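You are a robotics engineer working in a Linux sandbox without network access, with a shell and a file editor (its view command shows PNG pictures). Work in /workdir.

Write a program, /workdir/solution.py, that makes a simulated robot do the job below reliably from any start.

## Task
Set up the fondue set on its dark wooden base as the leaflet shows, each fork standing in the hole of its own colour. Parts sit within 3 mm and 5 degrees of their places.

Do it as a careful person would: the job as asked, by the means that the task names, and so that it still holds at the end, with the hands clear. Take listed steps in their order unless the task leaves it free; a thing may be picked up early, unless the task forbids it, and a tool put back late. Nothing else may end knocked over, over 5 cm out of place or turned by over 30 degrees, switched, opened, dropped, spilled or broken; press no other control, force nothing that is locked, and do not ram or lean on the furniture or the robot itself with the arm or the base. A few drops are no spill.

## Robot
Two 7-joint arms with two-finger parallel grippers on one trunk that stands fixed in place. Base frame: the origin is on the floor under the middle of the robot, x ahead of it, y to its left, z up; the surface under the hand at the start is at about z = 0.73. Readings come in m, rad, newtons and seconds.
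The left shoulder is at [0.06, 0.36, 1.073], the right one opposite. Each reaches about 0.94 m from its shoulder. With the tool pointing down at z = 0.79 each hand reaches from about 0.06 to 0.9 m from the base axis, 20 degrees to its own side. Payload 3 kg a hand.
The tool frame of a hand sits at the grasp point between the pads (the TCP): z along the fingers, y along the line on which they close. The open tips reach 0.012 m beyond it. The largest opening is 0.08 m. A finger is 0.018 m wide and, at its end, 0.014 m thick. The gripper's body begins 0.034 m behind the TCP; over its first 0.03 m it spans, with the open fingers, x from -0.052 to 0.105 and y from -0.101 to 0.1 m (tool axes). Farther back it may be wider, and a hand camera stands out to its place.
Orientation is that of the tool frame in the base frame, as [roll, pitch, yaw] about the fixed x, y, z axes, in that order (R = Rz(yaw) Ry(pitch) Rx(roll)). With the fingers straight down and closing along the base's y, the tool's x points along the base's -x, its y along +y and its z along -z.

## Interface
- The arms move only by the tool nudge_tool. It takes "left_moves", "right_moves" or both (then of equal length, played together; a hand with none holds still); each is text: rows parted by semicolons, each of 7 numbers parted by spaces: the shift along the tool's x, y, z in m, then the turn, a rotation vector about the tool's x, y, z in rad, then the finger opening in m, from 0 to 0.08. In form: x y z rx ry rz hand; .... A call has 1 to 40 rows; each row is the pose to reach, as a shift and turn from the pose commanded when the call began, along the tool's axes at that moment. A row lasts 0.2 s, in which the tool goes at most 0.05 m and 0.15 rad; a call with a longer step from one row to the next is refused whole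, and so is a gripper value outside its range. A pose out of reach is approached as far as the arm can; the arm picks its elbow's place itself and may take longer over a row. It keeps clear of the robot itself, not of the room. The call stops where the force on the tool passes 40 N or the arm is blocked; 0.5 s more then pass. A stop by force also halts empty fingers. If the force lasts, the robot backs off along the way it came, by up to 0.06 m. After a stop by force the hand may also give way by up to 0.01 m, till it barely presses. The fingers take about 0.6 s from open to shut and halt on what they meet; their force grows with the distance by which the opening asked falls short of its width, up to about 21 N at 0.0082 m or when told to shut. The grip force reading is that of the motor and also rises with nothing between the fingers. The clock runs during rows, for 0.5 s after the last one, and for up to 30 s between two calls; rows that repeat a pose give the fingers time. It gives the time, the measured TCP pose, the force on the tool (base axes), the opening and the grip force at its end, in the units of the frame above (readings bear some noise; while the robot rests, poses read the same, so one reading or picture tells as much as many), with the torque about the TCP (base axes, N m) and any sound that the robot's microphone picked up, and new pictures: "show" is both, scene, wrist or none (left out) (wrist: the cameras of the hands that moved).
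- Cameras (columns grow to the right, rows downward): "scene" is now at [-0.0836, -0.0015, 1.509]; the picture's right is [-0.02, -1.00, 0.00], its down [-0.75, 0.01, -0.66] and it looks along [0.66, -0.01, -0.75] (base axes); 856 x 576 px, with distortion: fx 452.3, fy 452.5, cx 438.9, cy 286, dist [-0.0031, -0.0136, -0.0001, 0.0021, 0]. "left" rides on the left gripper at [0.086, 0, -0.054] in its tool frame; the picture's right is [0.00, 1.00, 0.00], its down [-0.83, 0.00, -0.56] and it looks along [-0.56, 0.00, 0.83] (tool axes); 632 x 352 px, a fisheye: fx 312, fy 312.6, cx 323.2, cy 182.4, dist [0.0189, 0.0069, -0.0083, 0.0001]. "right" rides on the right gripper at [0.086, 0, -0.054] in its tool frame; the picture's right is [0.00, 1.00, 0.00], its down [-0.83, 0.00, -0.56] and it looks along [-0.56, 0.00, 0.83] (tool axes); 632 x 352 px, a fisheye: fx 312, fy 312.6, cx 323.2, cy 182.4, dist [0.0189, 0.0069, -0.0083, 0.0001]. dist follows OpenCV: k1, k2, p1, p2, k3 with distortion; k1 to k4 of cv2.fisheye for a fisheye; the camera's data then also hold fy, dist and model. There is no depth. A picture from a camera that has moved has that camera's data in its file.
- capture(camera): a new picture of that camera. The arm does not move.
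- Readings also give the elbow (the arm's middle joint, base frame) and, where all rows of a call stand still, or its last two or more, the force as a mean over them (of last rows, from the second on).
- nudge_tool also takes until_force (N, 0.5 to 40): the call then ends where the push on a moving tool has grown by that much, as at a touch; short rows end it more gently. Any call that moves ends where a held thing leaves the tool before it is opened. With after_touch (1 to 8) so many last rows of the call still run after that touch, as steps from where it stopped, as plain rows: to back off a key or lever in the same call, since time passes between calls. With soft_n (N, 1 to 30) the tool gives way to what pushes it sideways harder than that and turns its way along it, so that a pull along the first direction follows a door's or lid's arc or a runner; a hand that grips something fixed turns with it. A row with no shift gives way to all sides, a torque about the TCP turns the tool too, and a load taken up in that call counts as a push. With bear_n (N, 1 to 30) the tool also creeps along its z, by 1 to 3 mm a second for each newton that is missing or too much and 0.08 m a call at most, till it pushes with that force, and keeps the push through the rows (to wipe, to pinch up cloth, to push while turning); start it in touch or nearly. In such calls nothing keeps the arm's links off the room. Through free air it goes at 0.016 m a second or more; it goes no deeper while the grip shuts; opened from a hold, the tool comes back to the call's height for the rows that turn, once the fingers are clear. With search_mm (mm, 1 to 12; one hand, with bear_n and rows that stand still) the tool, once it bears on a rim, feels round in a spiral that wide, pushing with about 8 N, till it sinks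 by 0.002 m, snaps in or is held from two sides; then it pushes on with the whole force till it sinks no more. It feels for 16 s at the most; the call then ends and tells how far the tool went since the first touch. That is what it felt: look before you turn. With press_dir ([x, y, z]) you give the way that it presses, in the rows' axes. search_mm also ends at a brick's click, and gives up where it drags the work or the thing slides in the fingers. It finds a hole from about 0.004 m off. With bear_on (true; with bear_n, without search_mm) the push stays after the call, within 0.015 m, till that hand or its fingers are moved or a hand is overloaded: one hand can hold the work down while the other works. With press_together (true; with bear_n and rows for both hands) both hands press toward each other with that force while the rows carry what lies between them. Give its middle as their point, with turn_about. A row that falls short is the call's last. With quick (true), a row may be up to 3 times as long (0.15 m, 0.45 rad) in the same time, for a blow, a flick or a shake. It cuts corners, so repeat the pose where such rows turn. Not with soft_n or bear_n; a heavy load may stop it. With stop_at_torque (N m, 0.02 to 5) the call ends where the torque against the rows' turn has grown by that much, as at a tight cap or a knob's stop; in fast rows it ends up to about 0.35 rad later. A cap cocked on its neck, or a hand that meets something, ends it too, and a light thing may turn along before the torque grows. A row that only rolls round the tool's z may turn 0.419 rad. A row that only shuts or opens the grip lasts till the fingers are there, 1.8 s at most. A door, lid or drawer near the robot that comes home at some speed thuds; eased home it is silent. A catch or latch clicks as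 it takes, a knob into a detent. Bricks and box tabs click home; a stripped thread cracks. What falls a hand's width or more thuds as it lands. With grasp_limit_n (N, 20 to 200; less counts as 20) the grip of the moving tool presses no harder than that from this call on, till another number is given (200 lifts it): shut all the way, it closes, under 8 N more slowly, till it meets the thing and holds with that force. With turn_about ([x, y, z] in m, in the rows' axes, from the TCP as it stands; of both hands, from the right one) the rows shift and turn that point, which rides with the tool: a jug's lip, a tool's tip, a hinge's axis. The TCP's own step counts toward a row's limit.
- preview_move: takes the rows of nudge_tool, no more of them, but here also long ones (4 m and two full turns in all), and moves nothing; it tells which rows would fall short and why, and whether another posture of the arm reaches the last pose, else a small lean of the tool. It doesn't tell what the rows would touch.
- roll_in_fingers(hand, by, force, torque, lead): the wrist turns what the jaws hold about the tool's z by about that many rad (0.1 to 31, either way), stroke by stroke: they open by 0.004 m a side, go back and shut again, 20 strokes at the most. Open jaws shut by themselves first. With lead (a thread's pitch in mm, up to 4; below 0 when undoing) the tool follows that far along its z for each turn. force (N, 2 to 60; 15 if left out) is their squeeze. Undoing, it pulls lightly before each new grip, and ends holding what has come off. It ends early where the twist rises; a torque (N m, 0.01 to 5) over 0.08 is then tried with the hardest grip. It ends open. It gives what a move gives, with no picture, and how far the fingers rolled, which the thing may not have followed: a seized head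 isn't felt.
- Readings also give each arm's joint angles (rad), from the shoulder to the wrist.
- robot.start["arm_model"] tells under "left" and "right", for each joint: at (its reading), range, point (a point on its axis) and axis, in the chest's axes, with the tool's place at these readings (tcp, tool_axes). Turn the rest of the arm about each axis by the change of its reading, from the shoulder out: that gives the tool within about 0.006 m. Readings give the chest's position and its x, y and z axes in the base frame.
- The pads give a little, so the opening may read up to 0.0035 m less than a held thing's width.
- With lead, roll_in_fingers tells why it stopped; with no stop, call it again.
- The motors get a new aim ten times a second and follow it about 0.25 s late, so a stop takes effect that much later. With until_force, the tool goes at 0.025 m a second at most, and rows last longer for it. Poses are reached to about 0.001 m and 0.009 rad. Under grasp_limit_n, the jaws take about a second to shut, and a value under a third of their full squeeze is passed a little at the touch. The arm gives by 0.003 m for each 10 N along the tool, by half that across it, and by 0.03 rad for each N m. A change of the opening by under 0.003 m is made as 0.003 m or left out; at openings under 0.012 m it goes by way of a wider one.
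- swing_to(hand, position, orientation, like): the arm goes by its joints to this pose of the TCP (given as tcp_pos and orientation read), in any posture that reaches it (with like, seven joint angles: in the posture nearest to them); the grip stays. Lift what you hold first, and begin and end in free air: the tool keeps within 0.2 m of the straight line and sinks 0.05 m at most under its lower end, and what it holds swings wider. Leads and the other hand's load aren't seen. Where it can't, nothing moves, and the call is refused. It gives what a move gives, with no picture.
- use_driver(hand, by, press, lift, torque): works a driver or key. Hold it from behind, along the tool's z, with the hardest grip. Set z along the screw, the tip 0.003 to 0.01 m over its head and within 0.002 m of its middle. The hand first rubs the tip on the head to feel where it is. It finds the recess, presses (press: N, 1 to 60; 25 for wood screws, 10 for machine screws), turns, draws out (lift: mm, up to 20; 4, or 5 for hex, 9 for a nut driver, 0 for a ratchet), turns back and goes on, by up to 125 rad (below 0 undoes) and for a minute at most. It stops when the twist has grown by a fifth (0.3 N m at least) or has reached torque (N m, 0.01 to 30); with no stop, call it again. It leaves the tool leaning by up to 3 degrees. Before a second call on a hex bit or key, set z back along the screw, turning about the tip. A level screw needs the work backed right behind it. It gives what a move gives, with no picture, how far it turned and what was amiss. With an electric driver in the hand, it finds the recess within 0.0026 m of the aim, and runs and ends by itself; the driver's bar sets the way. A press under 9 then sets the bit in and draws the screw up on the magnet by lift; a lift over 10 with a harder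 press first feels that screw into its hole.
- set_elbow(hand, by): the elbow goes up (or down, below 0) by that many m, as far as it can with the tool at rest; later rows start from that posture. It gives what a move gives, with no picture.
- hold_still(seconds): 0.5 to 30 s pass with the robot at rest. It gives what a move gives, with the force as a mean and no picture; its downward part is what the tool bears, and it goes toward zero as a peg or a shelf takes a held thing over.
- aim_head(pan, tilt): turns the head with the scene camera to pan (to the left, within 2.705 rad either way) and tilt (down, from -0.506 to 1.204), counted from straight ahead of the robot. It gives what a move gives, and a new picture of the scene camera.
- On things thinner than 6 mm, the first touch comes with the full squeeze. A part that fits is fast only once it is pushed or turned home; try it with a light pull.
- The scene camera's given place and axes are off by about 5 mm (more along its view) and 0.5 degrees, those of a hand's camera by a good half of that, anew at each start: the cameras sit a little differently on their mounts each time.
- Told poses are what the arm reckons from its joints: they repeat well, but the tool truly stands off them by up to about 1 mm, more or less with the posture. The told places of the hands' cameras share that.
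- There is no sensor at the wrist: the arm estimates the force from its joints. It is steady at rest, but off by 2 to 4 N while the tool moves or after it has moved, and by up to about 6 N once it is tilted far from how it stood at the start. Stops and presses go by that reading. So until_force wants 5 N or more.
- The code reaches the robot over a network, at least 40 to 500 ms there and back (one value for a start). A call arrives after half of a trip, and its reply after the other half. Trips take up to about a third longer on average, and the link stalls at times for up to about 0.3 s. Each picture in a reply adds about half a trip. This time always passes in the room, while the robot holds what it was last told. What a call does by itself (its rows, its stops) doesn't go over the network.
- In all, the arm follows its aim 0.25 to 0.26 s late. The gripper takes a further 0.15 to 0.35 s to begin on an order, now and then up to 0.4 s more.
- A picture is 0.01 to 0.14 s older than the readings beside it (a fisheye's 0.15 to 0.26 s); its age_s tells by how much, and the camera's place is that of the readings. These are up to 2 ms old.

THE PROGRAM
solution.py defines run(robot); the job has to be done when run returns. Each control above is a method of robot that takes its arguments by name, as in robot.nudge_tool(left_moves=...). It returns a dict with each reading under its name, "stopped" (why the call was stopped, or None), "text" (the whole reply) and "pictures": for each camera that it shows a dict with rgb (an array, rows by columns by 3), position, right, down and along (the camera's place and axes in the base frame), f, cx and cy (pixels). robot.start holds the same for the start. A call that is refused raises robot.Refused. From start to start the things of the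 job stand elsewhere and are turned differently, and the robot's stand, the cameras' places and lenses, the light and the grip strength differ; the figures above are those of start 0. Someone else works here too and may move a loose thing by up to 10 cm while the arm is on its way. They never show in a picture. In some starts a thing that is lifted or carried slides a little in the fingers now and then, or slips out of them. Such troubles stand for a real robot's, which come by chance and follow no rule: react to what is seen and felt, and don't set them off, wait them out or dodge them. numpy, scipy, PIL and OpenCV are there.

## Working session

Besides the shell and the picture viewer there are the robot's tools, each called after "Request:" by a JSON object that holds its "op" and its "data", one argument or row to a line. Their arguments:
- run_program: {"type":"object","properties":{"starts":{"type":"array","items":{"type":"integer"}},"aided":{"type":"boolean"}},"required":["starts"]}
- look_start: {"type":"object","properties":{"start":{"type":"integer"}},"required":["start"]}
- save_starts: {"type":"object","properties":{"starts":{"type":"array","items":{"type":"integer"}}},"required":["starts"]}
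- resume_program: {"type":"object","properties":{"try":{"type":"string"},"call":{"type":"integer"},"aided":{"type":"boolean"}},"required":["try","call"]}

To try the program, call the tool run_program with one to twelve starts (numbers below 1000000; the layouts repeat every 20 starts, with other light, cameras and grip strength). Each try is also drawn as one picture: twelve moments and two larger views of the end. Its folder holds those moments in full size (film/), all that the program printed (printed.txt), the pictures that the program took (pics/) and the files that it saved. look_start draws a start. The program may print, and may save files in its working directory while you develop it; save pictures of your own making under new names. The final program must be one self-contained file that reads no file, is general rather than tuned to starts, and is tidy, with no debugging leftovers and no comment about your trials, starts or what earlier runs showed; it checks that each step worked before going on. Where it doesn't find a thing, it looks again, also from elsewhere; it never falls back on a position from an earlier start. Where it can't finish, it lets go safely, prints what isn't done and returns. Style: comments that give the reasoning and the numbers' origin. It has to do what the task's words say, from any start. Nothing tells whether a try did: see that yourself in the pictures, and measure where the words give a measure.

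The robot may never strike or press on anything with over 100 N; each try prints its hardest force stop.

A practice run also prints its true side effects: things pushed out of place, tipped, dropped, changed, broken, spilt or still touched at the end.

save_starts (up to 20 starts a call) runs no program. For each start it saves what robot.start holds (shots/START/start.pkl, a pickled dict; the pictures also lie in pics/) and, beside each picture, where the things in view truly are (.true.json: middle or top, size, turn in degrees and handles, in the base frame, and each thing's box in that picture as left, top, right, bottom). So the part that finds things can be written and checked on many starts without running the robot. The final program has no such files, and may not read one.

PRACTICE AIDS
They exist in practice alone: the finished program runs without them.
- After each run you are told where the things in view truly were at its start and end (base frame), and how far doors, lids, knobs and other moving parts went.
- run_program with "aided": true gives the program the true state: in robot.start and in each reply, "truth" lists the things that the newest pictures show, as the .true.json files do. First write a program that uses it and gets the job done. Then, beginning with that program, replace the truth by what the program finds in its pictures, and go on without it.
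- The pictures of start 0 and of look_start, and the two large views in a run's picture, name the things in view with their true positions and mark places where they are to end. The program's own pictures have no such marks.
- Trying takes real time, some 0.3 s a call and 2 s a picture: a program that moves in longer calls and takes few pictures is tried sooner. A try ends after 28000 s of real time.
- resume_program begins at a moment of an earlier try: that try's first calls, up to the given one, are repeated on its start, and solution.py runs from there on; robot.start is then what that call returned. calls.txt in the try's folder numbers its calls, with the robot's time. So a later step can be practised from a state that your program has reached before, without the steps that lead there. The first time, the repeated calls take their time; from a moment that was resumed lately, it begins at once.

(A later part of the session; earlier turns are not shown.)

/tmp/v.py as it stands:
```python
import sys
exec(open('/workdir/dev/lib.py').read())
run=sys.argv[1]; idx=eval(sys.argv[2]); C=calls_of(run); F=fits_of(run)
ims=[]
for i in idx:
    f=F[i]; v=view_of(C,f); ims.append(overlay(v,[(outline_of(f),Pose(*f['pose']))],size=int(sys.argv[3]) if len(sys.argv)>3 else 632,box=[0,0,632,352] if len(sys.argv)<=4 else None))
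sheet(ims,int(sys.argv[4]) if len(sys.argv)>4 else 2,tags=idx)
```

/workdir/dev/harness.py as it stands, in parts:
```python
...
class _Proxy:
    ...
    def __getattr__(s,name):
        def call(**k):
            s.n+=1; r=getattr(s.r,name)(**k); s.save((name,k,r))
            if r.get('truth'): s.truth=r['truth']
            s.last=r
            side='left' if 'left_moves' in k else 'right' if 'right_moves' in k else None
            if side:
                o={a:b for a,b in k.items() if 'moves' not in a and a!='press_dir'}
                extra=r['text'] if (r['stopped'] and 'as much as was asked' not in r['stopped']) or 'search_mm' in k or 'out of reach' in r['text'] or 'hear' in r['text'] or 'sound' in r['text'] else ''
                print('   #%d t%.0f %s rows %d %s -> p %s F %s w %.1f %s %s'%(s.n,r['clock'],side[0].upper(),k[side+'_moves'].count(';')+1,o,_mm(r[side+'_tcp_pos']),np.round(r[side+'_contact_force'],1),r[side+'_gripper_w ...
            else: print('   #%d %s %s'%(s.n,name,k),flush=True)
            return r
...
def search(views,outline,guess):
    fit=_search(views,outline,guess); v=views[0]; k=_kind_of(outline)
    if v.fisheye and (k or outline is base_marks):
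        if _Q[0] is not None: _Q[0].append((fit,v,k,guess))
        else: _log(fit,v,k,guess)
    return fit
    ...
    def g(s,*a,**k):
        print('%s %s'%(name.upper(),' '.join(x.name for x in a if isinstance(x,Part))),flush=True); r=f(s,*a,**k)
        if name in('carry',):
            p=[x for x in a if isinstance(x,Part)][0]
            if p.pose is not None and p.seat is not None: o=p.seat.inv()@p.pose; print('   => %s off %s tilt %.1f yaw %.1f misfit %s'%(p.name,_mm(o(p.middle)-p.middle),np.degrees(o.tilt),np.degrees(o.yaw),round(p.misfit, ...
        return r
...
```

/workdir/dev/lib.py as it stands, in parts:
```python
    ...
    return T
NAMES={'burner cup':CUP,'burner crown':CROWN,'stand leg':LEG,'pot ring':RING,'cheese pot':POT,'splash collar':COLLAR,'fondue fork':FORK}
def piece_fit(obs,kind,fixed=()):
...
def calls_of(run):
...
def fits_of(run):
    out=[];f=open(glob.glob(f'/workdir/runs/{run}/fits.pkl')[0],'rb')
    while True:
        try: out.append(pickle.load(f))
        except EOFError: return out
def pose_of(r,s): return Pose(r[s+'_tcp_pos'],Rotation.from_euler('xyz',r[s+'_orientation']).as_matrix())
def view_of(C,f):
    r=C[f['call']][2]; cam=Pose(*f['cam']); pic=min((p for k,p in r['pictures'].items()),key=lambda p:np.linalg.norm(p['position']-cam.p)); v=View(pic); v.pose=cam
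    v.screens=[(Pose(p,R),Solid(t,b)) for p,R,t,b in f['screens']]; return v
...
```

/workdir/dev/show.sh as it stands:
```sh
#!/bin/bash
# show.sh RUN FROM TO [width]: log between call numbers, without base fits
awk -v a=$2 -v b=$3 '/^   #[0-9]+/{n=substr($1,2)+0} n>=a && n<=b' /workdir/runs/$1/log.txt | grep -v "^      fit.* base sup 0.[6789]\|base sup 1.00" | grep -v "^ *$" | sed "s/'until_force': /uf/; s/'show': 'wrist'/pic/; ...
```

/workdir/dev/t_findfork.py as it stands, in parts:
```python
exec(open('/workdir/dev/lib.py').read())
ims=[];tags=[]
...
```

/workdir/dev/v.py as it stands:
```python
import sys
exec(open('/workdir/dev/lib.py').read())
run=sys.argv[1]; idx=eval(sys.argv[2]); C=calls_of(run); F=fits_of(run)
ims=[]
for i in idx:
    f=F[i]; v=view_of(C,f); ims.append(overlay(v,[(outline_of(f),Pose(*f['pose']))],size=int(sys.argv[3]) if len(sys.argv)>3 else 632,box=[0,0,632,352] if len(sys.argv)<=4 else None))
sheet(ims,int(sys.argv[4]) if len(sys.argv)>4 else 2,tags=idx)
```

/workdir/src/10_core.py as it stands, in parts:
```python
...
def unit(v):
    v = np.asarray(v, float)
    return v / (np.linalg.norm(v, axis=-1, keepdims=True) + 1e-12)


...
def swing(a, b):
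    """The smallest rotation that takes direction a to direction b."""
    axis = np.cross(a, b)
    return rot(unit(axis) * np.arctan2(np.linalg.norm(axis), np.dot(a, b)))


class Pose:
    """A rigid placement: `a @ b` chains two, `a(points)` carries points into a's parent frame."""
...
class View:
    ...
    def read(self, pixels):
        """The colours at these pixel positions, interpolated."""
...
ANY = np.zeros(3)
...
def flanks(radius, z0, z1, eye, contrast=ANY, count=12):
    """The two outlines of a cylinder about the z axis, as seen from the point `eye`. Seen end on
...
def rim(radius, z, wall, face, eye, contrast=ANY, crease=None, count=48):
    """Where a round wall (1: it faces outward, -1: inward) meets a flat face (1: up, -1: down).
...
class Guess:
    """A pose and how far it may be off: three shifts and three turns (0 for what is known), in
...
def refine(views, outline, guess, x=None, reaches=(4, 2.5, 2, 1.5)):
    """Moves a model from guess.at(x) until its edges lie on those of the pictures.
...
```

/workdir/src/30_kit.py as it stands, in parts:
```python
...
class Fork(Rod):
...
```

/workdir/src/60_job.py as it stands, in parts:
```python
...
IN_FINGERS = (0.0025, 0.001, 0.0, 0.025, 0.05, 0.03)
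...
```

```bash
cd /workdir; cat > /tmp/h3.py <<'E'
exec(open('/workdir/dev/lib.py').read())
run='017_start19'; C=calls_of(run); F=fits_of(run)
def mk(mode,branches):
    class Fk(Fork):
        def edges(self,eye):
            c=-unit(self.tint)
            return [flanks(0.0052,0.003,0.085,eye,c if mode>2 else ANY,count=16), rim(0.0051,0.0,1,-1,eye,c if mode>0 else ANY,count=32), rim(0.0052,0.0882,1,1,eye,c if mode>1 else ANY,count=32)]
        def marks(self,eye): return Fork.marks(self,eye)[:None if branches else 1]
    return Fk()
res={}
for i,f in enumerate(F):
    if f['name']!='fork': continue
    name,k,r=C[f['call']]; side='left' if 'left_moves' in k else 'right'; w=r[side+'_gripper_width']
    if not .001<w<.009: continue
    v=view_of(C,f); pose=Pose(*f['pose']); tool=pose_of(r,side)
    if np.linalg.norm(pose(.175*Z)-tool.p)>.02: continue
    T=[t for t in r['truth'] if t['name']=='fondue fork']; t=min(T,key=lambda t:np.linalg.norm(pose(.097*Z)-t['centre']))
    ax=unit(pose(.175*Z)-t['centre']); R=swing(pose.axis,ax)@pose.R; g=Pose(pose(.175*Z)-.175*ax,R)
    if abs(np.linalg.norm(pose(.175*Z)-t['centre'])-.078)>.004: print('slid',i); 
    across=unit(np.cross(tool.R[:,1],g.axis)); frame=Pose(tool.p,np.column_stack([across,np.cross(g.axis,across),g.axis]))
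    line_='%3d #%3d w%.1f gap %3.0f '%(i,f['call'],w*1e3,(g.p[2]-.784)*1e3)
    for mode in range(4):
        p=mk(mode,w>.005); p.tint=f['tint']; fit=search([v],p.outline,Guess(g,IN_FINGERS,frame)); d=frame.R.T@(fit.pose(.097*Z)-t['centre'])
        line_+='| %.2f %5.1f %4.1f '%(fit.support,d[0]*1e3,d[1]*1e3); res.setdefault(mode,[]).append(d[:2])
    print(line_,np.round(f['tint'],1))
for m in res: print(m,np.std(res[m],0)*1e3,np.abs(res[m]).max(0)*1e3)
E
python /tmp/h3.py
```

```text
  1 #  5 w8.2 gap  20 | 0.84   0.1  0.6 | 0.78  -0.0  0.6 | 0.77   0.0  0.6 | 0.64  -0.1  0.6  [ 0.7 -0.2 -0.5]
  2 #  6 w8.2 gap  29 | 0.79  -0.5  0.4 | 0.76  -0.4  0.4 | 0.72  -0.3  0.4 | 0.63  -0.3  0.4  [ 0.7 -0.2 -0.5]
  4 #  7 w8.2 gap  10 | 0.83  -0.3  0.5 | 0.80  -0.5  0.5 | 0.79  -0.1  0.5 | 0.68  -0.1  0.5  [ 0.7 -0.2 -0.5]
  6 #  8 w8.2 gap   5 | 0.81  -0.5  0.5 | 0.81  -0.1  0.5 | 0.81  -0.0  0.5 | 0.67  -0.2  0.4  [ 0.7 -0.2 -0.5]
 11 # 16 w8.2 gap  20 | 0.91   0.1 -0.5 | 0.83   0.0 -0.5 | 0.83   0.1 -0.5 | 0.61  -0.1 -0.6  [ 0.6  0.3 -0.9]
 18 # 26 w2.7 gap  12 | 0.91  -0.4 -1.0 | 0.85  -0.5 -1.1 | 0.85  -0.7 -1.1 | 0.82  -0.8 -1.1  [ 0.6  0.3 -0.9]
 19 # 27 w2.7 gap  30 | 0.75  -0.6 -0.9 | 0.64  -0.7 -0.9 | 0.62  -0.4 -1.2 | 0.62  -0.4 -1.2  [ 0.6  0.3 -0.9]
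 21 # 28 w2.7 gap  10 | 0.77  -0.1 -0.5 | 0.59   0.0 -0.7 | 0.60   0.2 -0.7 | 0.67   0.0 -0.6  [ 0.6  0.3 -0.9]
 23 # 29 w2.7 gap   5 | 0.71  -0.1 -0.4 | 0.64  -0.1 -0.4 | 0.70   0.1 -0.7 | 0.61   0.0 -0.8  [ 0.6  0.3 -0.9]
 25 # 31 w2.7 gap  31 | 0.59   0.2 -0.4 | 0.71   0.3 -0.6 | 0.71   0.4 -0.7 | 0.70   0.5 -0.8  [ 0.6  0.3 -0.9]
 27 # 32 w2.7 gap  10 | 0.77   0.2 -0.8 | 0.47  -0.5 -0.6 | 0.54  -0.4 -0.6 | 0.51  -0.3 -0.7  [ 0.6  0.3 -0.9]
 29 # 33 w2.7 gap   5 | 0.72  -0.2 -0.7 | 0.60  -0.4 -0.6 | 0.55  -0.2 -1.2 | 0.56  -0.1 -1.2  [ 0.6  0.3 -0.9]
 31 # 35 w2.7 gap  31 | 0.65   0.5 -0.4 | 0.72   0.3 -0.3 | 0.76   0.4 -0.6 | 0.87   0.5 -0.5  [ 0.6  0.3 -0.9]
 33 # 36 w2.7 gap  10 | 0.73   0.2 -0.5 | 0.63   0.1 -0.5 | 0.58  -0.3 -0.4 | 0.57   0.3 -0.8  [ 0.6  0.3 -0.9]
 35 # 37 w2.7 gap   5 | 0.69  -0.3 -0.4 | 0.62  -0.3 -0.6 | 0.63  -0.3 -0.7 | 0.62  -0.3 -0.7  [ 0.6  0.3 -0.9]
 37 # 42 w2.7 gap  13 | 0.91  -0.1 -0.6 | 0.88  -0.1 -0.7 | 0.83  -0.5 -0.6 | 0.84  -0.5 -0.7  [ 0.6  0.3 -0.9]
 39 # 43 w2.7 gap  -9 | 0.90   0.1 -0.4 | 0.86   0.1 -0.5 | 0.81  -0.2 -0.4 | 0.70  -0.2 -0.5  [ 0.6  0.3 -0.9]
 41 # 44 w2.7 gap -14 | 0.91  -0.2 -0.4 | 0.87  -0.3 -0.4 | 0.90  -0.7 -0.5 | 0.74  -0.7 -0.4  [ 0.6  0.3 -0.9]
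 49 # 53 w2.7 gap  11 | 0.87  -0.4 -0.5 | 0.80  -0.4 -0.6 | 0.86  -0.8 -0.6 | 0.78  -0.8 -0.7  [ 0.6  0.3 -0.9]
 50 # 54 w2.7 gap  29 | 0.73   0.6 -0.8 | 0.66   0.7 -1.0 | 0.60   0.2 -0.7 | 0.66   0.7 -1.0  [ 0.6  0.3 -0.9]
 52 # 55 w2.7 gap   9 | 0.64   0.5 -0.5 | 0.71   0.6 -0.6 | 0.71   0.8 -0.6 | 0.69   0.8 -0.7  [ 0.6  0.3 -0.9]
 54 # 56 w2.7 gap   4 | 0.72   1.0 -1.0 | 0.67   0.9 -0.9 | 0.66   1.1 -0.9 | 0.67   1.1 -0.9  [ 0.6  0.3 -0.9]
 59 # 66 w7.4 gap  21 | 0.97   0.4 -1.1 | 0.88   0.4 -1.1 | 0.78   0.6 -1.1 | 0.50   1.9 -1.0  [-0.1  0.4 -0.3]
 60 # 68 w7.4 gap  30 | 0.70   0.7 -0.5 | 0.68   0.7 -0.5 | 0.62   0.7 -0.6 | 0.63   0.7 -0.5  [-0.1  0.4 -0.3]
 62 # 69 w7.4 gap  10 | 0.71   1.0  0.4 | 0.66   0.9  0.4 | 0.61   0.9  0.3 | 0.59   0.9  0.3  [-0.1  0.4 -0.3]
 64 # 70 w7.4 gap   5 | 0.73   1.0  0.2 | 0.69   0.9  0.2 | 0.65   0.9  0.1 | 0.64   0.9  0.1  [-0.1  0.4 -0.3]
 70 # 82 w8.2 gap  20 | 0.94  -0.3 -0.4 | 0.91  -0.1 -0.4 | 0.95  -0.3 -0.4 | 0.95  -0.2 -0.4  [-0.3 -0.1  0.3]
 88 #105 w8.6 gap 271 | 0.88  -1.2 -0.1 | 0.88  -1.3 -0.2 | 0.88  -1.3 -0.1 | 0.95  -1.3 -0.1  [-0.3 -0.1  0.3]
 89 #107 w8.6 gap  31 | 0.90  -1.7 -0.6 | 0.81  -1.7 -0.6 | 0.82  -1.6 -0.5 | 0.84  -1.6 -0.5  [-0.3 -0.1  0.3]
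 91 #108 w8.6 gap  10 | 0.89  -1.6 -0.8 | 0.86  -1.5 -0.8 | 0.85  -1.5 -0.8 | 0.82  -1.5 -0.7  [-0.3 -0.1  0.3]
 93 #109 w8.6 gap   6 | 0.88  -1.4 -0.8 | 0.82  -1.5 -0.8 | 0.82  -1.4 -0.8 | 0.79  -1.4 -0.8  [-0.3 -0.1  0.3]
 98 #117 w8.2 gap  22 | 0.95  -0.8 -0.7 | 0.84  -0.7 -0.7 | 0.86  -0.8 -0.7 | 0.69  -1.0 -0.6  [ 0.7  0.1 -0.9]
 99 #118 w8.2 gap  32 | 0.86  -1.1 -0.5 | 0.79  -1.3 -0.6 | 0.79  -1.3 -0.5 | 0.82  -1.3 -0.4  [ 0.7  0.1 -0.9]
101 #119 w8.2 gap  10 | 0.83  -0.9 -1.2 | 0.82  -0.8 -1.3 | 0.84  -0.9 -1.3 | 0.84  -0.9 -1.2  [ 0.7  0.1 -0.9]
103 #120 w8.2 gap   5 | 0.83  -0.2 -0.2 | 0.83  -0.1 -0.2 | 0.82  -0.1 -0.2 | 0.81  -0.1 -0.1  [ 0.7  0.1 -0.9]
108 #128 w8.2 gap  21 | 0.89   0.0 -0.2 | 0.80   0.2 -0.2 | 0.82   0.1 -0.3 | 0.68   0.1 -0.3  [ 0.1 -0.3  0.2]
slid 129
129 #140 w2.7 gap  13 | 0.98   3.6 -0.3 | 0.79   3.6 -0.3 | 0.77   1.8 -0.4 | 0.66   1.6 -0.6  [ 0.1 -0.3  0.2]
slid 130
130 #141 w2.7 gap  31 | 0.88   3.2 -0.7 | 0.67   0.9 -0.7 | 0.75   3.1 -0.7 | 0.68   3.4 -1.0  [ 0.1 -0.3  0.2]
slid 132
132 #142 w2.7 gap  11 | 0.73  -0.4 -0.9 | 0.73   3.4 -0.9 | 0.65   1.7 -1.0 | 0.58   3.7 -1.3  [ 0.1 -0.3  0.2]
slid 134
134 #143 w2.7 gap   4 | 0.75   0.8 -0.6 | 0.73   3.6 -0.5 | 0.72   3.9 -0.5 | 0.58   4.0 -0.9  [ 0.1 -0.3  0.2]
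slid 136
136 #144 w2.7 gap   4 | 0.68   0.5 -1.1 | 0.73   3.6 -1.0 | 0.71   4.0 -1.0 | 0.58   3.9 -1.4  [ 0.1 -0.3  0.2]
138 #146 w2.7 gap  27 | 0.89   1.5 -0.8 | 0.79   1.5 -0.8 | 0.78   2.0 -0.8 | 0.69   2.0 -1.1  [ 0.1 -0.3  0.2]
140 #147 w2.7 gap  10 | 0.76   1.4 -0.1 | 0.82   1.4 -0.1 | 0.81   1.9 -0.2 | 0.65   1.8 -0.5  [ 0.1 -0.3  0.2]
142 #148 w2.7 gap   5 | 0.86   1.4 -0.8 | 0.74   1.3 -0.8 | 0.76   1.9 -0.9 | 0.59   1.7 -1.2  [ 0.1 -0.3  0.2]
144 #149 w2.7 gap   4 | 0.86   1.2 -0.5 | 0.72   1.0 -0.4 | 0.72   1.7 -0.5 | 0.56   1.4 -0.8  [ 0.1 -0.3  0.2]
146 #150 w2.7 gap   5 | 0.85   1.3 -0.3 | 0.75   1.1 -0.3 | 0.76   1.6 -0.4 | 0.61   1.5 -0.6  [ 0.1 -0.3  0.2]
0 [1.04133174 0.4304768 ] [3.61217033 1.23925265]
1 [1.26527247 0.42989338] [3.63134773 1.25516846]
2 [1.29570428 0.44941308] [3.97959331 1.25005359]
3 [1.38395944 0.47601959] [3.98882128 1.37117121]
```

```bash
cd /workdir; dev/show.sh 017_start19 137 155 215; python dev/v.py 017_start19 "[129,130,134,138,142,146]" 420 3
```

```text
 #137 t1108 R rows 17 {pic} -> p [582.6 89.7 985.8] F [-2.3 -0.6 -0.1] w 17.5 e124/-38 
 fit[127] fork sup 0.82 view 1.00 p [583.3 88.9 740.6] d [ 0.1 0.6 -0.1] tilt 0.3 yaw 90.0 marks 1.00/40 | vs truth [ 0.7 -1.3 1.6] tilt 1.0 yaw 90.0
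 fit[128] fork sup 0.82 view 1.00 p [583.3 89. 740.5] d [-0.2 0.1 -0.1] tilt 0.3 yaw 90.0 loose marks 1.00/40 | vs truth [ 0.7 -1.3 1.5] tilt 1.0 yaw 90.0
 plan fork right score 1.00 merit 1.22 lean 0 grip [ 0. 0. 175.] target [127. 50. 10.]
 GRASP fork right score 1.00 merit 1.22 lean 0 grip [ 0. 0. 175.] target [127. 50. 10.]
 #138 t1114 R rows 18 {uf8} -> p [583.1 88.5 915.8] F [-2.7 -1.2 0.1] w 17.5 e132/-41 
 #139 t1116 R rows 3 {} -> p [583.6 88.4 916.2] F [-3.3 -0.2 0.4] w 2.7 e132/-41 
 #140 t1118 R rows 11 {pic} -> p [583.6 88.3 980.9] F [-2.7 -2.3 -1.8] w 2.7 e126/-39 
 fit[129] fork sup 0.88 view 1.00 p [584.6 92. 797.2] d [ 0.4 3. -7.9] tilt 1.1 yaw 90.1 held tcp [ -0.2 -0.1 183.6] best 0.88 [-0. -0. -0.] marks 0.94/52 | vs truth [ 0.3 1.3 -6.8] tilt 0.0 yaw 90.0
INSERT fork
 #141 t1121 R rows 6 {pic} -> p [626.9 26.6 999.3] F [-2.4 -2. -0.1] w 2.7 e119/-36 
 fit[130] fork sup 0.76 view 1.00 p [627.9 26.6 815.4] d [ 0. 0. -0.] tilt 0.1 yaw 90.2 kept tcp [ -0.2 -0.1 183.6] best 0.74 [ 0.4 -3. 6.6] marks 0.90/52 | vs truth [ 0.6 0.7 -6.6] tilt 2.0 yaw 90.0
 #142 t1124 R rows 10 {uf8, pic} -> p [627.3 26.7 978.3] F [-1.5 -0.4 -0.2] w 2.7 e122/-36 
 fit[132] fork sup 0.71 view 1.00 p [628.1 27. 794.5] d [-0. -0. -0.] tilt 0.2 yaw 90.2 kept tcp [ -0.2 -0.1 183.6] best 0.76 [ 0.5 -6.2 8.1] marks 0.82/52 | vs truth [ 0.9 1.1 -6.5] tilt 2.0 yaw 90.0
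 #143 t1126 R rows 4 {uf8, pic} -> p [626.1 27. 972.2] F [-1.8 -0.4 0.3] w 2.7 e123/-37 
 fit[134] fork sup 0.68 view 1.00 p [626.7 27.3 788.5] d [-0. 0. 0.] tilt 0.1 yaw 90.2 kept tcp [ -0.2 -0.1 183.6] best 0.73 [ 0.5 -4.9 7.7] marks 0.74/52 | vs truth [ 0.5 1.3 -6.5] tilt 2.0 yaw 90.0
 #144 t1128 R rows 5 {uf8, pic} -> p [627.3 26.9 972.1] F [-2.9 -0.9 0.1] w 2.7 e122/-37 
 fit[136] fork sup 0.60 view 1.00 p [628.2 27.2 788.4] d [-0. 0. 0.] tilt 0.1 yaw 90.2 kept tcp [ -0.2 -0.1 183.6] best 0.74 [ 0.6 -5. 8. ] marks 0.72/52 | vs truth [ 0.9 1.2 -6.6] tilt 2.0 yaw 90.0
 #145 t1132 R rows 32 {uf6} -> p [627. 27.1 961. ] F [-0.4 0. 1.5] w 2.7 TOUCH e127/-40 
 #146 t1134 R rows 8 {pic} -> p [627.1 27. 990.9] F [-1.5 0.2 -0.4] w 2.7 e122/-37 
 fit[138] fork sup 0.82 view 0.99 p [628.1 25. 811. ] d [ 0.1 -2.2 -3.4] tilt 1.3 yaw 90.2 held tcp [ -1.9 -0.2 179.9] best 0.82 [ 0. -0. 0.] marks 0.86/51 | vs truth [ 0.7 1.1 -3. ] tilt 2.0 yaw 90.0
 #147 t1137 R rows 8 {uf8, pic} -> p [627. 26. 973.4] F [-1.5 -1.4 -0.6] w 2.7 e126/-39 
 fit[140] fork sup 0.79 view 0.99 p [626.7 28.2 793.5] d [0. 0. 0.] tilt 0.3 yaw 89.9 kept tcp [ -1.9 -0.2 179.9] best 0.79 [ 1.2 -7.8 8.8] marks 0.82/51 | vs truth [ 0.1 1.1 -2.5] tilt 0.0 yaw 90.0
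 #148 t1139 R rows 4 {uf8, pic} -> p [627.7 25.9 968.9] F [-1.5 -1.1 0. ] w 2.7 e126/-39 
 fit[142] fork sup 0.78 view 0.99 p [627.4 28.1 789.2] d [-0. 0. 0.] tilt 0.2 yaw 89.9 kept tcp [ -1.9 -0.2 179.9] best 0.75 [ 0.6 -4.9 5. ] marks 0.86/51 | vs truth [ 0.8 1. -2.8] tilt 0.0 yaw 90.0
 #149 t1141 R rows 4 {uf8, pic} -> p [628.5 25.2 968. ] F [-2.7 -0.5 0.2] w 2.7 e126/-39 
 fit[144] fork sup 0.68 view 0.99 p [628. 26.9 788. ] d [-0. 0. 0.] tilt 0.2 yaw 89.9 kept tcp [ -1.9 -0.2 179.9] best 0.73 [ 0.2 -3.4 4. ] marks 0.88/51 | vs truth [ 0.4 0.8 -3. ] tilt 0.0 yaw 90.0
 #150 t1144 R rows 5 {uf8, pic} -> p [628.2 25.9 968.7] F [-1.8 -1.1 -0.7] w 2.7 e126/-39 
 fit[146] fork sup 0.78 view 0.99 p [627.8 28. 788.6] d [-0. 0. 0.] tilt 0.2 yaw 89.9 kept tcp [ -1.9 -0.2 179.9] best 0.75 [ 0.7 -5.5 7.1] marks 0.89/51 | vs truth [ 0.2 0.9 -3.4] tilt 0.0 yaw 90.0
 #151 t1151 R rows 32 {uf6} -> p [628.2 25.9 926.2] F [-2.1 -0.6 -0.8] w 2.7 TOUCH e130/-40 
 #152 t1152 R rows 1 {} -> p [628. 25.7 927. ] F [-1.8 -0.6 -1.1] w 2.7 e130/-41 
 #153 t1154 R rows 3 {} -> p [628.1 25.7 927.1] F [-1.8 -0.6 -0.9] w 17.5 e130/-41 
 #154 t1157 R rows 10 {pic} -> p [627.9 25. 997. ] F [-1.7 -0.8 -0.2] w 17.5 e118/-35 
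 fit[149] fork sup 0.81 view 0.72 p [627.6 26.8 749.5] d [ 0.2 -0.7 -0.1] tilt 0.3 yaw 90.0 marks 1.00/40 | vs truth [ 0.4 -0.6 0.5] tilt 0.0 yaw 90.0
 => fork off [-1. 0.1 -0.1] tilt 0.3 yaw -0.1 misfit 0.34
 #155 t1164 R rows 28 {} -> p [ 419.7 -619.9 1120.1] F [-0.1 -0.4 0.5] w 17.5 e87/-11 
END calls 155 real 870 s cpu 89 s
```

View /tmp/a.png

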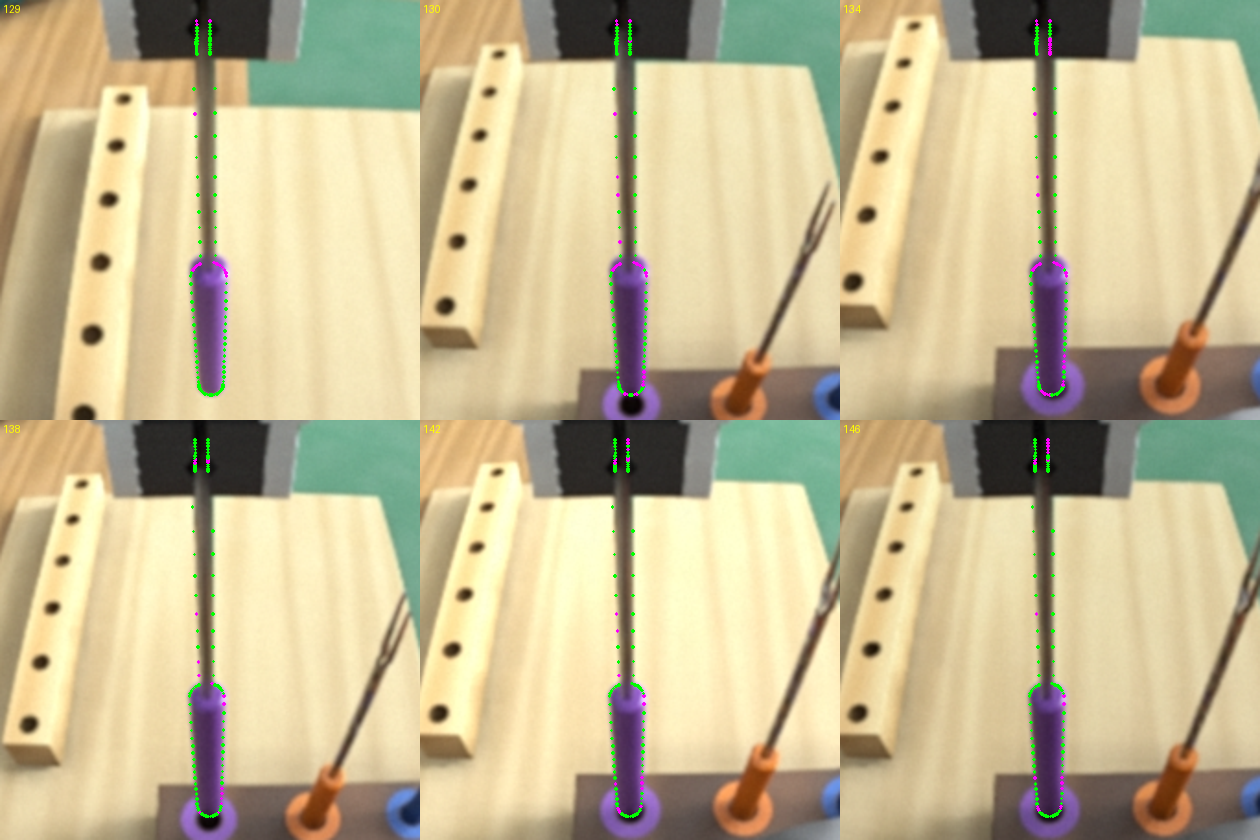

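```bash
cd /workdir; python - <<'E'
s=open('/tmp/h3.py').read()
s=s.replace("ax=unit(pose(.175*Z)-t['centre']); R=swing(pose.axis,ax)@pose.R; g=Pose(pose(.175*Z)-.175*ax,R)","top=tool.p+(0 if i>=129 else 1)*(pose(.175*Z)-tool.p); ax=unit(top-t['centre']); R=swing(pose.axis,ax)@pose.R; g=Pose(top-.175*ax,R)")
s=s.replace("    if abs(np.linalg.norm(pose(.175*Z)-t['centre'])-.078)>.004: print('slid',i); \n","")
s=s.replace("fit=search([v],p.outline,Guess(g,IN_FINGERS,frame));","G=Guess(g,IN_FINGERS,frame); fs=[refine([v],p.outline,G,np.array([x,0,0,0,a,0.])) for a in np.arange(-.08,.081,.02) for x in (-.003,0,.003)]; fit=max(fs,key=lambda f:f.merit); wrong=max([q.merit for q in fs if np.linalg.norm(q.pose.p-g.p)>.003],default=0);")
s=s.replace("line_+='| %.2f %5.1f %4.1f '%(fit.support,d[0]*1e3,d[1]*1e3); res.setdefault(mode,[]).append(d[:2])","line_+='| %.2f %5.1f wr %.2f '%(fit.support,d[0]*1e3,wrong); res.setdefault(mode,[]).append(d[:2])")
open('/tmp/h3.py','w').write(s)
E
time python /tmp/h3.py
```

```text
  1 #  5 w8.2 gap  20 | 0.85   0.3 wr 0.75 | 0.79  -0.1 wr 0.70 | 0.78  -0.0 wr 0.00 | 0.65  -0.2 wr 0.00  [ 0.7 -0.2 -0.5]
  2 #  6 w8.2 gap  29 | 0.80  -0.5 wr 0.73 | 0.77  -0.5 wr 0.56 | 0.73  -0.3 wr 0.50 | 0.65  -0.3 wr 0.49  [ 0.7 -0.2 -0.5]
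  4 #  7 w8.2 gap  10 | 0.83  -0.3 wr 0.78 | 0.83  -0.4 wr 0.62 | 0.81  -0.1 wr 0.58 | 0.69  -0.1 wr 0.55  [ 0.7 -0.2 -0.5]
  6 #  8 w8.2 gap   5 | 0.83  -0.7 wr 0.72 | 0.84  -0.1 wr 0.60 | 0.81  -0.0 wr 0.58 | 0.68  -0.0 wr 0.54  [ 0.7 -0.2 -0.5]
 11 # 16 w8.2 gap  20 | 0.91   0.1 wr 0.71 | 0.83  -0.6 wr 0.68 | 0.83  -0.1 wr 0.00 | 0.62  -0.7 wr 0.55  [ 0.6  0.3 -0.9]
 18 # 26 w2.7 gap  12 | 0.91  -0.4 wr 0.62 | 0.85  -0.3 wr 0.62 | 0.85  -0.7 wr 0.73 | 0.82  -0.8 wr 0.57  [ 0.6  0.3 -0.9]
 19 # 27 w2.7 gap  30 | 0.83  -5.1 wr 0.82 | 0.64  -0.7 wr 0.61 | 0.63  -8.1 wr 0.61 | 0.65  -0.4 wr 0.65  [ 0.6  0.3 -0.9]
 21 # 28 w2.7 gap  10 | 0.77  -0.1 wr 0.73 | 0.64  -0.1 wr 0.59 | 0.61  -4.7 wr 0.60 | 0.67   0.0 wr 0.59  [ 0.6  0.3 -0.9]
 23 # 29 w2.7 gap   5 | 0.74  -0.1 wr 0.70 | 0.66  -0.1 wr 0.60 | 0.62   0.1 wr 0.58 | 0.75  -0.1 wr 0.56  [ 0.6  0.3 -0.9]
 25 # 31 w2.7 gap  31 | 0.75  -4.7 wr 0.75 | 0.74  -4.5 wr 0.74 | 0.74  -4.4 wr 0.73 | 0.70  -4.4 wr 0.69  [ 0.6  0.3 -0.9]
 27 # 32 w2.7 gap  10 | 0.83  -6.3 wr 0.82 | 0.62  -9.6 wr 0.60 | 0.60   0.2 wr 0.59 | 0.59   0.3 wr 0.59  [ 0.6  0.3 -0.9]
 29 # 33 w2.7 gap   5 | 0.77  -6.1 wr 0.76 | 0.65  -9.3 wr 0.63 | 0.62  -4.5 wr 0.62 | 0.63  -0.3 wr 0.58  [ 0.6  0.3 -0.9]
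 31 # 35 w2.7 gap  31 | 0.74  -4.6 wr 0.73 | 0.71  -4.2 wr 0.71 | 0.73   0.2 wr 0.72 | 0.89   0.5 wr 0.69  [ 0.6  0.3 -0.9]
 33 # 36 w2.7 gap  10 | 0.76  -6.1 wr 0.75 | 0.65   0.0 wr 0.61 | 0.63  -9.3 wr 0.61 | 0.61  -0.1 wr 0.59  [ 0.6  0.3 -0.9]
 35 # 37 w2.7 gap   5 | 0.73  -6.1 wr 0.72 | 0.65  -9.5 wr 0.63 | 0.63  -0.3 wr 0.61 | 0.65  -0.3 wr 0.58  [ 0.6  0.3 -0.9]
 37 # 42 w2.7 gap  13 | 0.91  -0.1 wr 0.57 | 0.88  -0.1 wr 0.62 | 0.86  -0.3 wr 0.53 | 0.87  -0.5 wr 0.58  [ 0.6  0.3 -0.9]
 39 # 43 w2.7 gap  -9 | 0.92  -0.2 wr 0.62 | 0.86   0.1 wr 0.62 | 0.84  -0.3 wr 0.67 | 0.72  -0.3 wr 0.51  [ 0.6  0.3 -0.9]
 41 # 44 w2.7 gap -14 | 0.94  -0.3 wr 0.70 | 0.88  -0.3 wr 0.67 | 0.90  -0.7 wr 0.70 | 0.78  -0.8 wr 0.63  [ 0.6  0.3 -0.9]
 49 # 53 w2.7 gap  11 | 0.88  -0.4 wr 0.64 | 0.83  -0.4 wr 0.63 | 0.88  -0.7 wr 0.70 | 0.81  -0.8 wr 0.57  [ 0.6  0.3 -0.9]
 50 # 54 w2.7 gap  29 | 0.85  -2.7 wr 0.84 | 0.66   0.7 wr 0.63 | 0.66   0.7 wr 0.58 | 0.72   0.6 wr 0.53  [ 0.6  0.3 -0.9]
 52 # 55 w2.7 gap   9 | 0.74   0.8 wr 0.59 | 0.71   0.6 wr 0.60 | 0.71   0.8 wr 0.63 | 0.71   0.8 wr 0.49  [ 0.6  0.3 -0.9]
 54 # 56 w2.7 gap   4 | 0.74   1.0 wr 0.74 | 0.71   1.1 wr 0.71 | 0.69   1.3 wr 0.69 | 0.68   1.1 wr 0.68  [ 0.6  0.3 -0.9]
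 59 # 66 w7.4 gap  21 | 0.97   0.4 wr 0.71 | 0.88   0.4 wr 0.66 | 0.78   0.6 wr 0.56 | 0.50   0.4 wr 0.49  [-0.1  0.4 -0.3]
 60 # 68 w7.4 gap  30 | 0.70   0.7 wr 0.55 | 0.67   0.7 wr 0.51 | 0.63   0.7 wr 0.52 | 0.63   0.7 wr 0.41  [-0.1  0.4 -0.3]
 62 # 69 w7.4 gap  10 | 0.71   1.0 wr 0.55 | 0.66   1.0 wr 0.50 | 0.62   0.9 wr 0.50 | 0.59   0.9 wr 0.44  [-0.1  0.4 -0.3]
 64 # 70 w7.4 gap   5 | 0.73   1.0 wr 0.51 | 0.70   0.9 wr 0.50 | 0.65   0.9 wr 0.48 | 0.65   0.9 wr 0.42  [-0.1  0.4 -0.3]
 70 # 82 w8.2 gap  20 | 0.94  -0.3 wr 0.73 | 0.92  -0.2 wr 0.73 | 0.95  -0.3 wr 0.58 | 0.95  -0.2 wr 0.60  [-0.3 -0.1  0.3]
 88 #105 w8.6 gap 271 | 0.88  -1.2 wr 0.74 | 0.88  -1.3 wr 0.69 | 0.90  -1.3 wr 0.70 | 0.95  -1.3 wr 0.85  [-0.3 -0.1  0.3]
 89 #107 w8.6 gap  31 | 0.91  -1.7 wr 0.91 | 0.82  -1.8 wr 0.82 | 0.82  -1.6 wr 0.82 | 0.85  -1.4 wr 0.85  [-0.3 -0.1  0.3]
 91 #108 w8.6 gap  10 | 0.90  -1.6 wr 0.89 | 0.88  -1.6 wr 0.88 | 0.86  -1.5 wr 0.86 | 0.82  -1.5 wr 0.82  [-0.3 -0.1  0.3]
 93 #109 w8.6 gap   6 | 0.88  -1.4 wr 0.88 | 0.83  -1.5 wr 0.83 | 0.83  -1.4 wr 0.83 | 0.79  -1.4 wr 0.79  [-0.3 -0.1  0.3]
 98 #117 w8.2 gap  22 | 0.96  -0.9 wr 0.93 | 0.88  -1.0 wr 0.47 | 0.87  -0.8 wr 0.00 | 0.69  -1.0 wr 0.00  [ 0.7  0.1 -0.9]
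 99 #118 w8.2 gap  32 | 0.87  -1.1 wr 0.80 | 0.81  -1.3 wr 0.81 | 0.79  -1.3 wr 0.79 | 0.83  -1.3 wr 0.83  [ 0.7  0.1 -0.9]
101 #119 w8.2 gap  10 | 0.85  -0.9 wr 0.84 | 0.83  -0.8 wr 0.82 | 0.84  -0.9 wr 0.83 | 0.85  -0.9 wr 0.84  [ 0.7  0.1 -0.9]
103 #120 w8.2 gap   5 | 0.83  -0.2 wr 0.81 | 0.84  -0.1 wr 0.76 | 0.85  -0.1 wr 0.73 | 0.82  -0.1 wr 0.64  [ 0.7  0.1 -0.9]
108 #128 w8.2 gap  21 | 0.91   0.2 wr 0.67 | 0.84   0.3 wr 0.53 | 0.82   0.1 wr 0.00 | 0.68   0.1 wr 0.00  [ 0.1 -0.3  0.2]
129 #140 w2.7 gap  22 | 0.82  -1.7 wr 0.70 | 0.75  -1.8 wr 0.62 | 0.75  -0.9 wr 0.61 | 0.72  -1.3 wr 0.47  [ 0.1 -0.3  0.2]
130 #141 w2.7 gap  40 | 0.76  -2.2 wr 0.76 | 0.66  -2.2 wr 0.63 | 0.68  -1.8 wr 0.61 | 0.65  -1.9 wr 0.33  [ 0.1 -0.3  0.2]
132 #142 w2.7 gap  19 | 0.74  -1.8 wr 0.73 | 0.63  -1.8 wr 0.60 | 0.69  -1.2 wr 0.54 | 0.60  -1.2 wr 0.34  [ 0.1 -0.3  0.2]
134 #143 w2.7 gap  13 | 0.82  -1.6 wr 0.82 | 0.65  -1.6 wr 0.65 | 0.66  -1.2 wr 0.54 | 0.55  -1.3 wr 0.42  [ 0.1 -0.3  0.2]
136 #144 w2.7 gap  13 | 0.75  -1.7 wr 0.75 | 0.61  -1.6 wr 0.61 | 0.59  -1.2 wr 0.55 | 0.51  -1.3 wr 0.51  [ 0.1 -0.3  0.2]
138 #146 w2.7 gap  32 | 0.80  -1.5 wr 0.74 | 0.70  -1.8 wr 0.59 | 0.76  -1.3 wr 0.56 | 0.67  -1.4 wr 0.33  [ 0.1 -0.3  0.2]
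140 #147 w2.7 gap  14 | 0.77  -1.8 wr 0.71 | 0.69  -1.8 wr 0.57 | 0.71  -1.3 wr 0.54 | 0.61  -1.4 wr 0.33  [ 0.1 -0.3  0.2]
142 #148 w2.7 gap  10 | 0.75  -1.8 wr 0.74 | 0.64  -1.8 wr 0.59 | 0.59  -1.0 wr 0.52 | 0.59  -1.1 wr 0.33  [ 0.1 -0.3  0.2]
144 #149 w2.7 gap   9 | 0.76  -2.2 wr 0.76 | 0.62  -2.2 wr 0.62 | 0.60  -1.7 wr 0.60 | 0.53  -1.8 wr 0.53  [ 0.1 -0.3  0.2]
146 #150 w2.7 gap  10 | 0.76  -2.2 wr 0.76 | 0.65  -2.2 wr 0.58 | 0.58  -1.4 wr 0.48 | 0.54  -2.0 wr 0.50  [ 0.1 -0.3  0.2]
0 [1.98565134 0.44950928] [6.25450202 1.21961134]
1 [2.44814692 0.45701895] [9.63144446 1.28556706]
2 [2.0555857  0.45722148] [9.26997643 1.24809861]
3 [0.98397349 0.43899246] [4.35732024 1.16101033]
real	0m39.555s
user	0m39.625s
sys	0m0.088s
```

```bash
cd /workdir; ls; wc -l src/*; cat dev/opts.py
```

```text
__pycache__
dev
pics
runs
shots
solution.py
src
src_ctx5
src_ctx6
start0
tools_truth.py
   462 src/10_core.py
   280 src/20_space.py
   385 src/30_kit.py
   302 src/40_table.py
   182 src/50_moves.py
   488 src/60_job.py
  2099 total

OPTS=dict(state='/workdir/runs/016_start19/state_193.pkl', drop=dict(fork=[None,0.35,None,0.6,None,0.5]))
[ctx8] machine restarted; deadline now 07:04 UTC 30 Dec
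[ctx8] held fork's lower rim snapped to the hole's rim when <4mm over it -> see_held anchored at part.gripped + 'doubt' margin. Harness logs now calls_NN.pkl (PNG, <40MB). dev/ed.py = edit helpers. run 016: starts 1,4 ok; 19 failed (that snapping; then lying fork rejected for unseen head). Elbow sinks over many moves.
```

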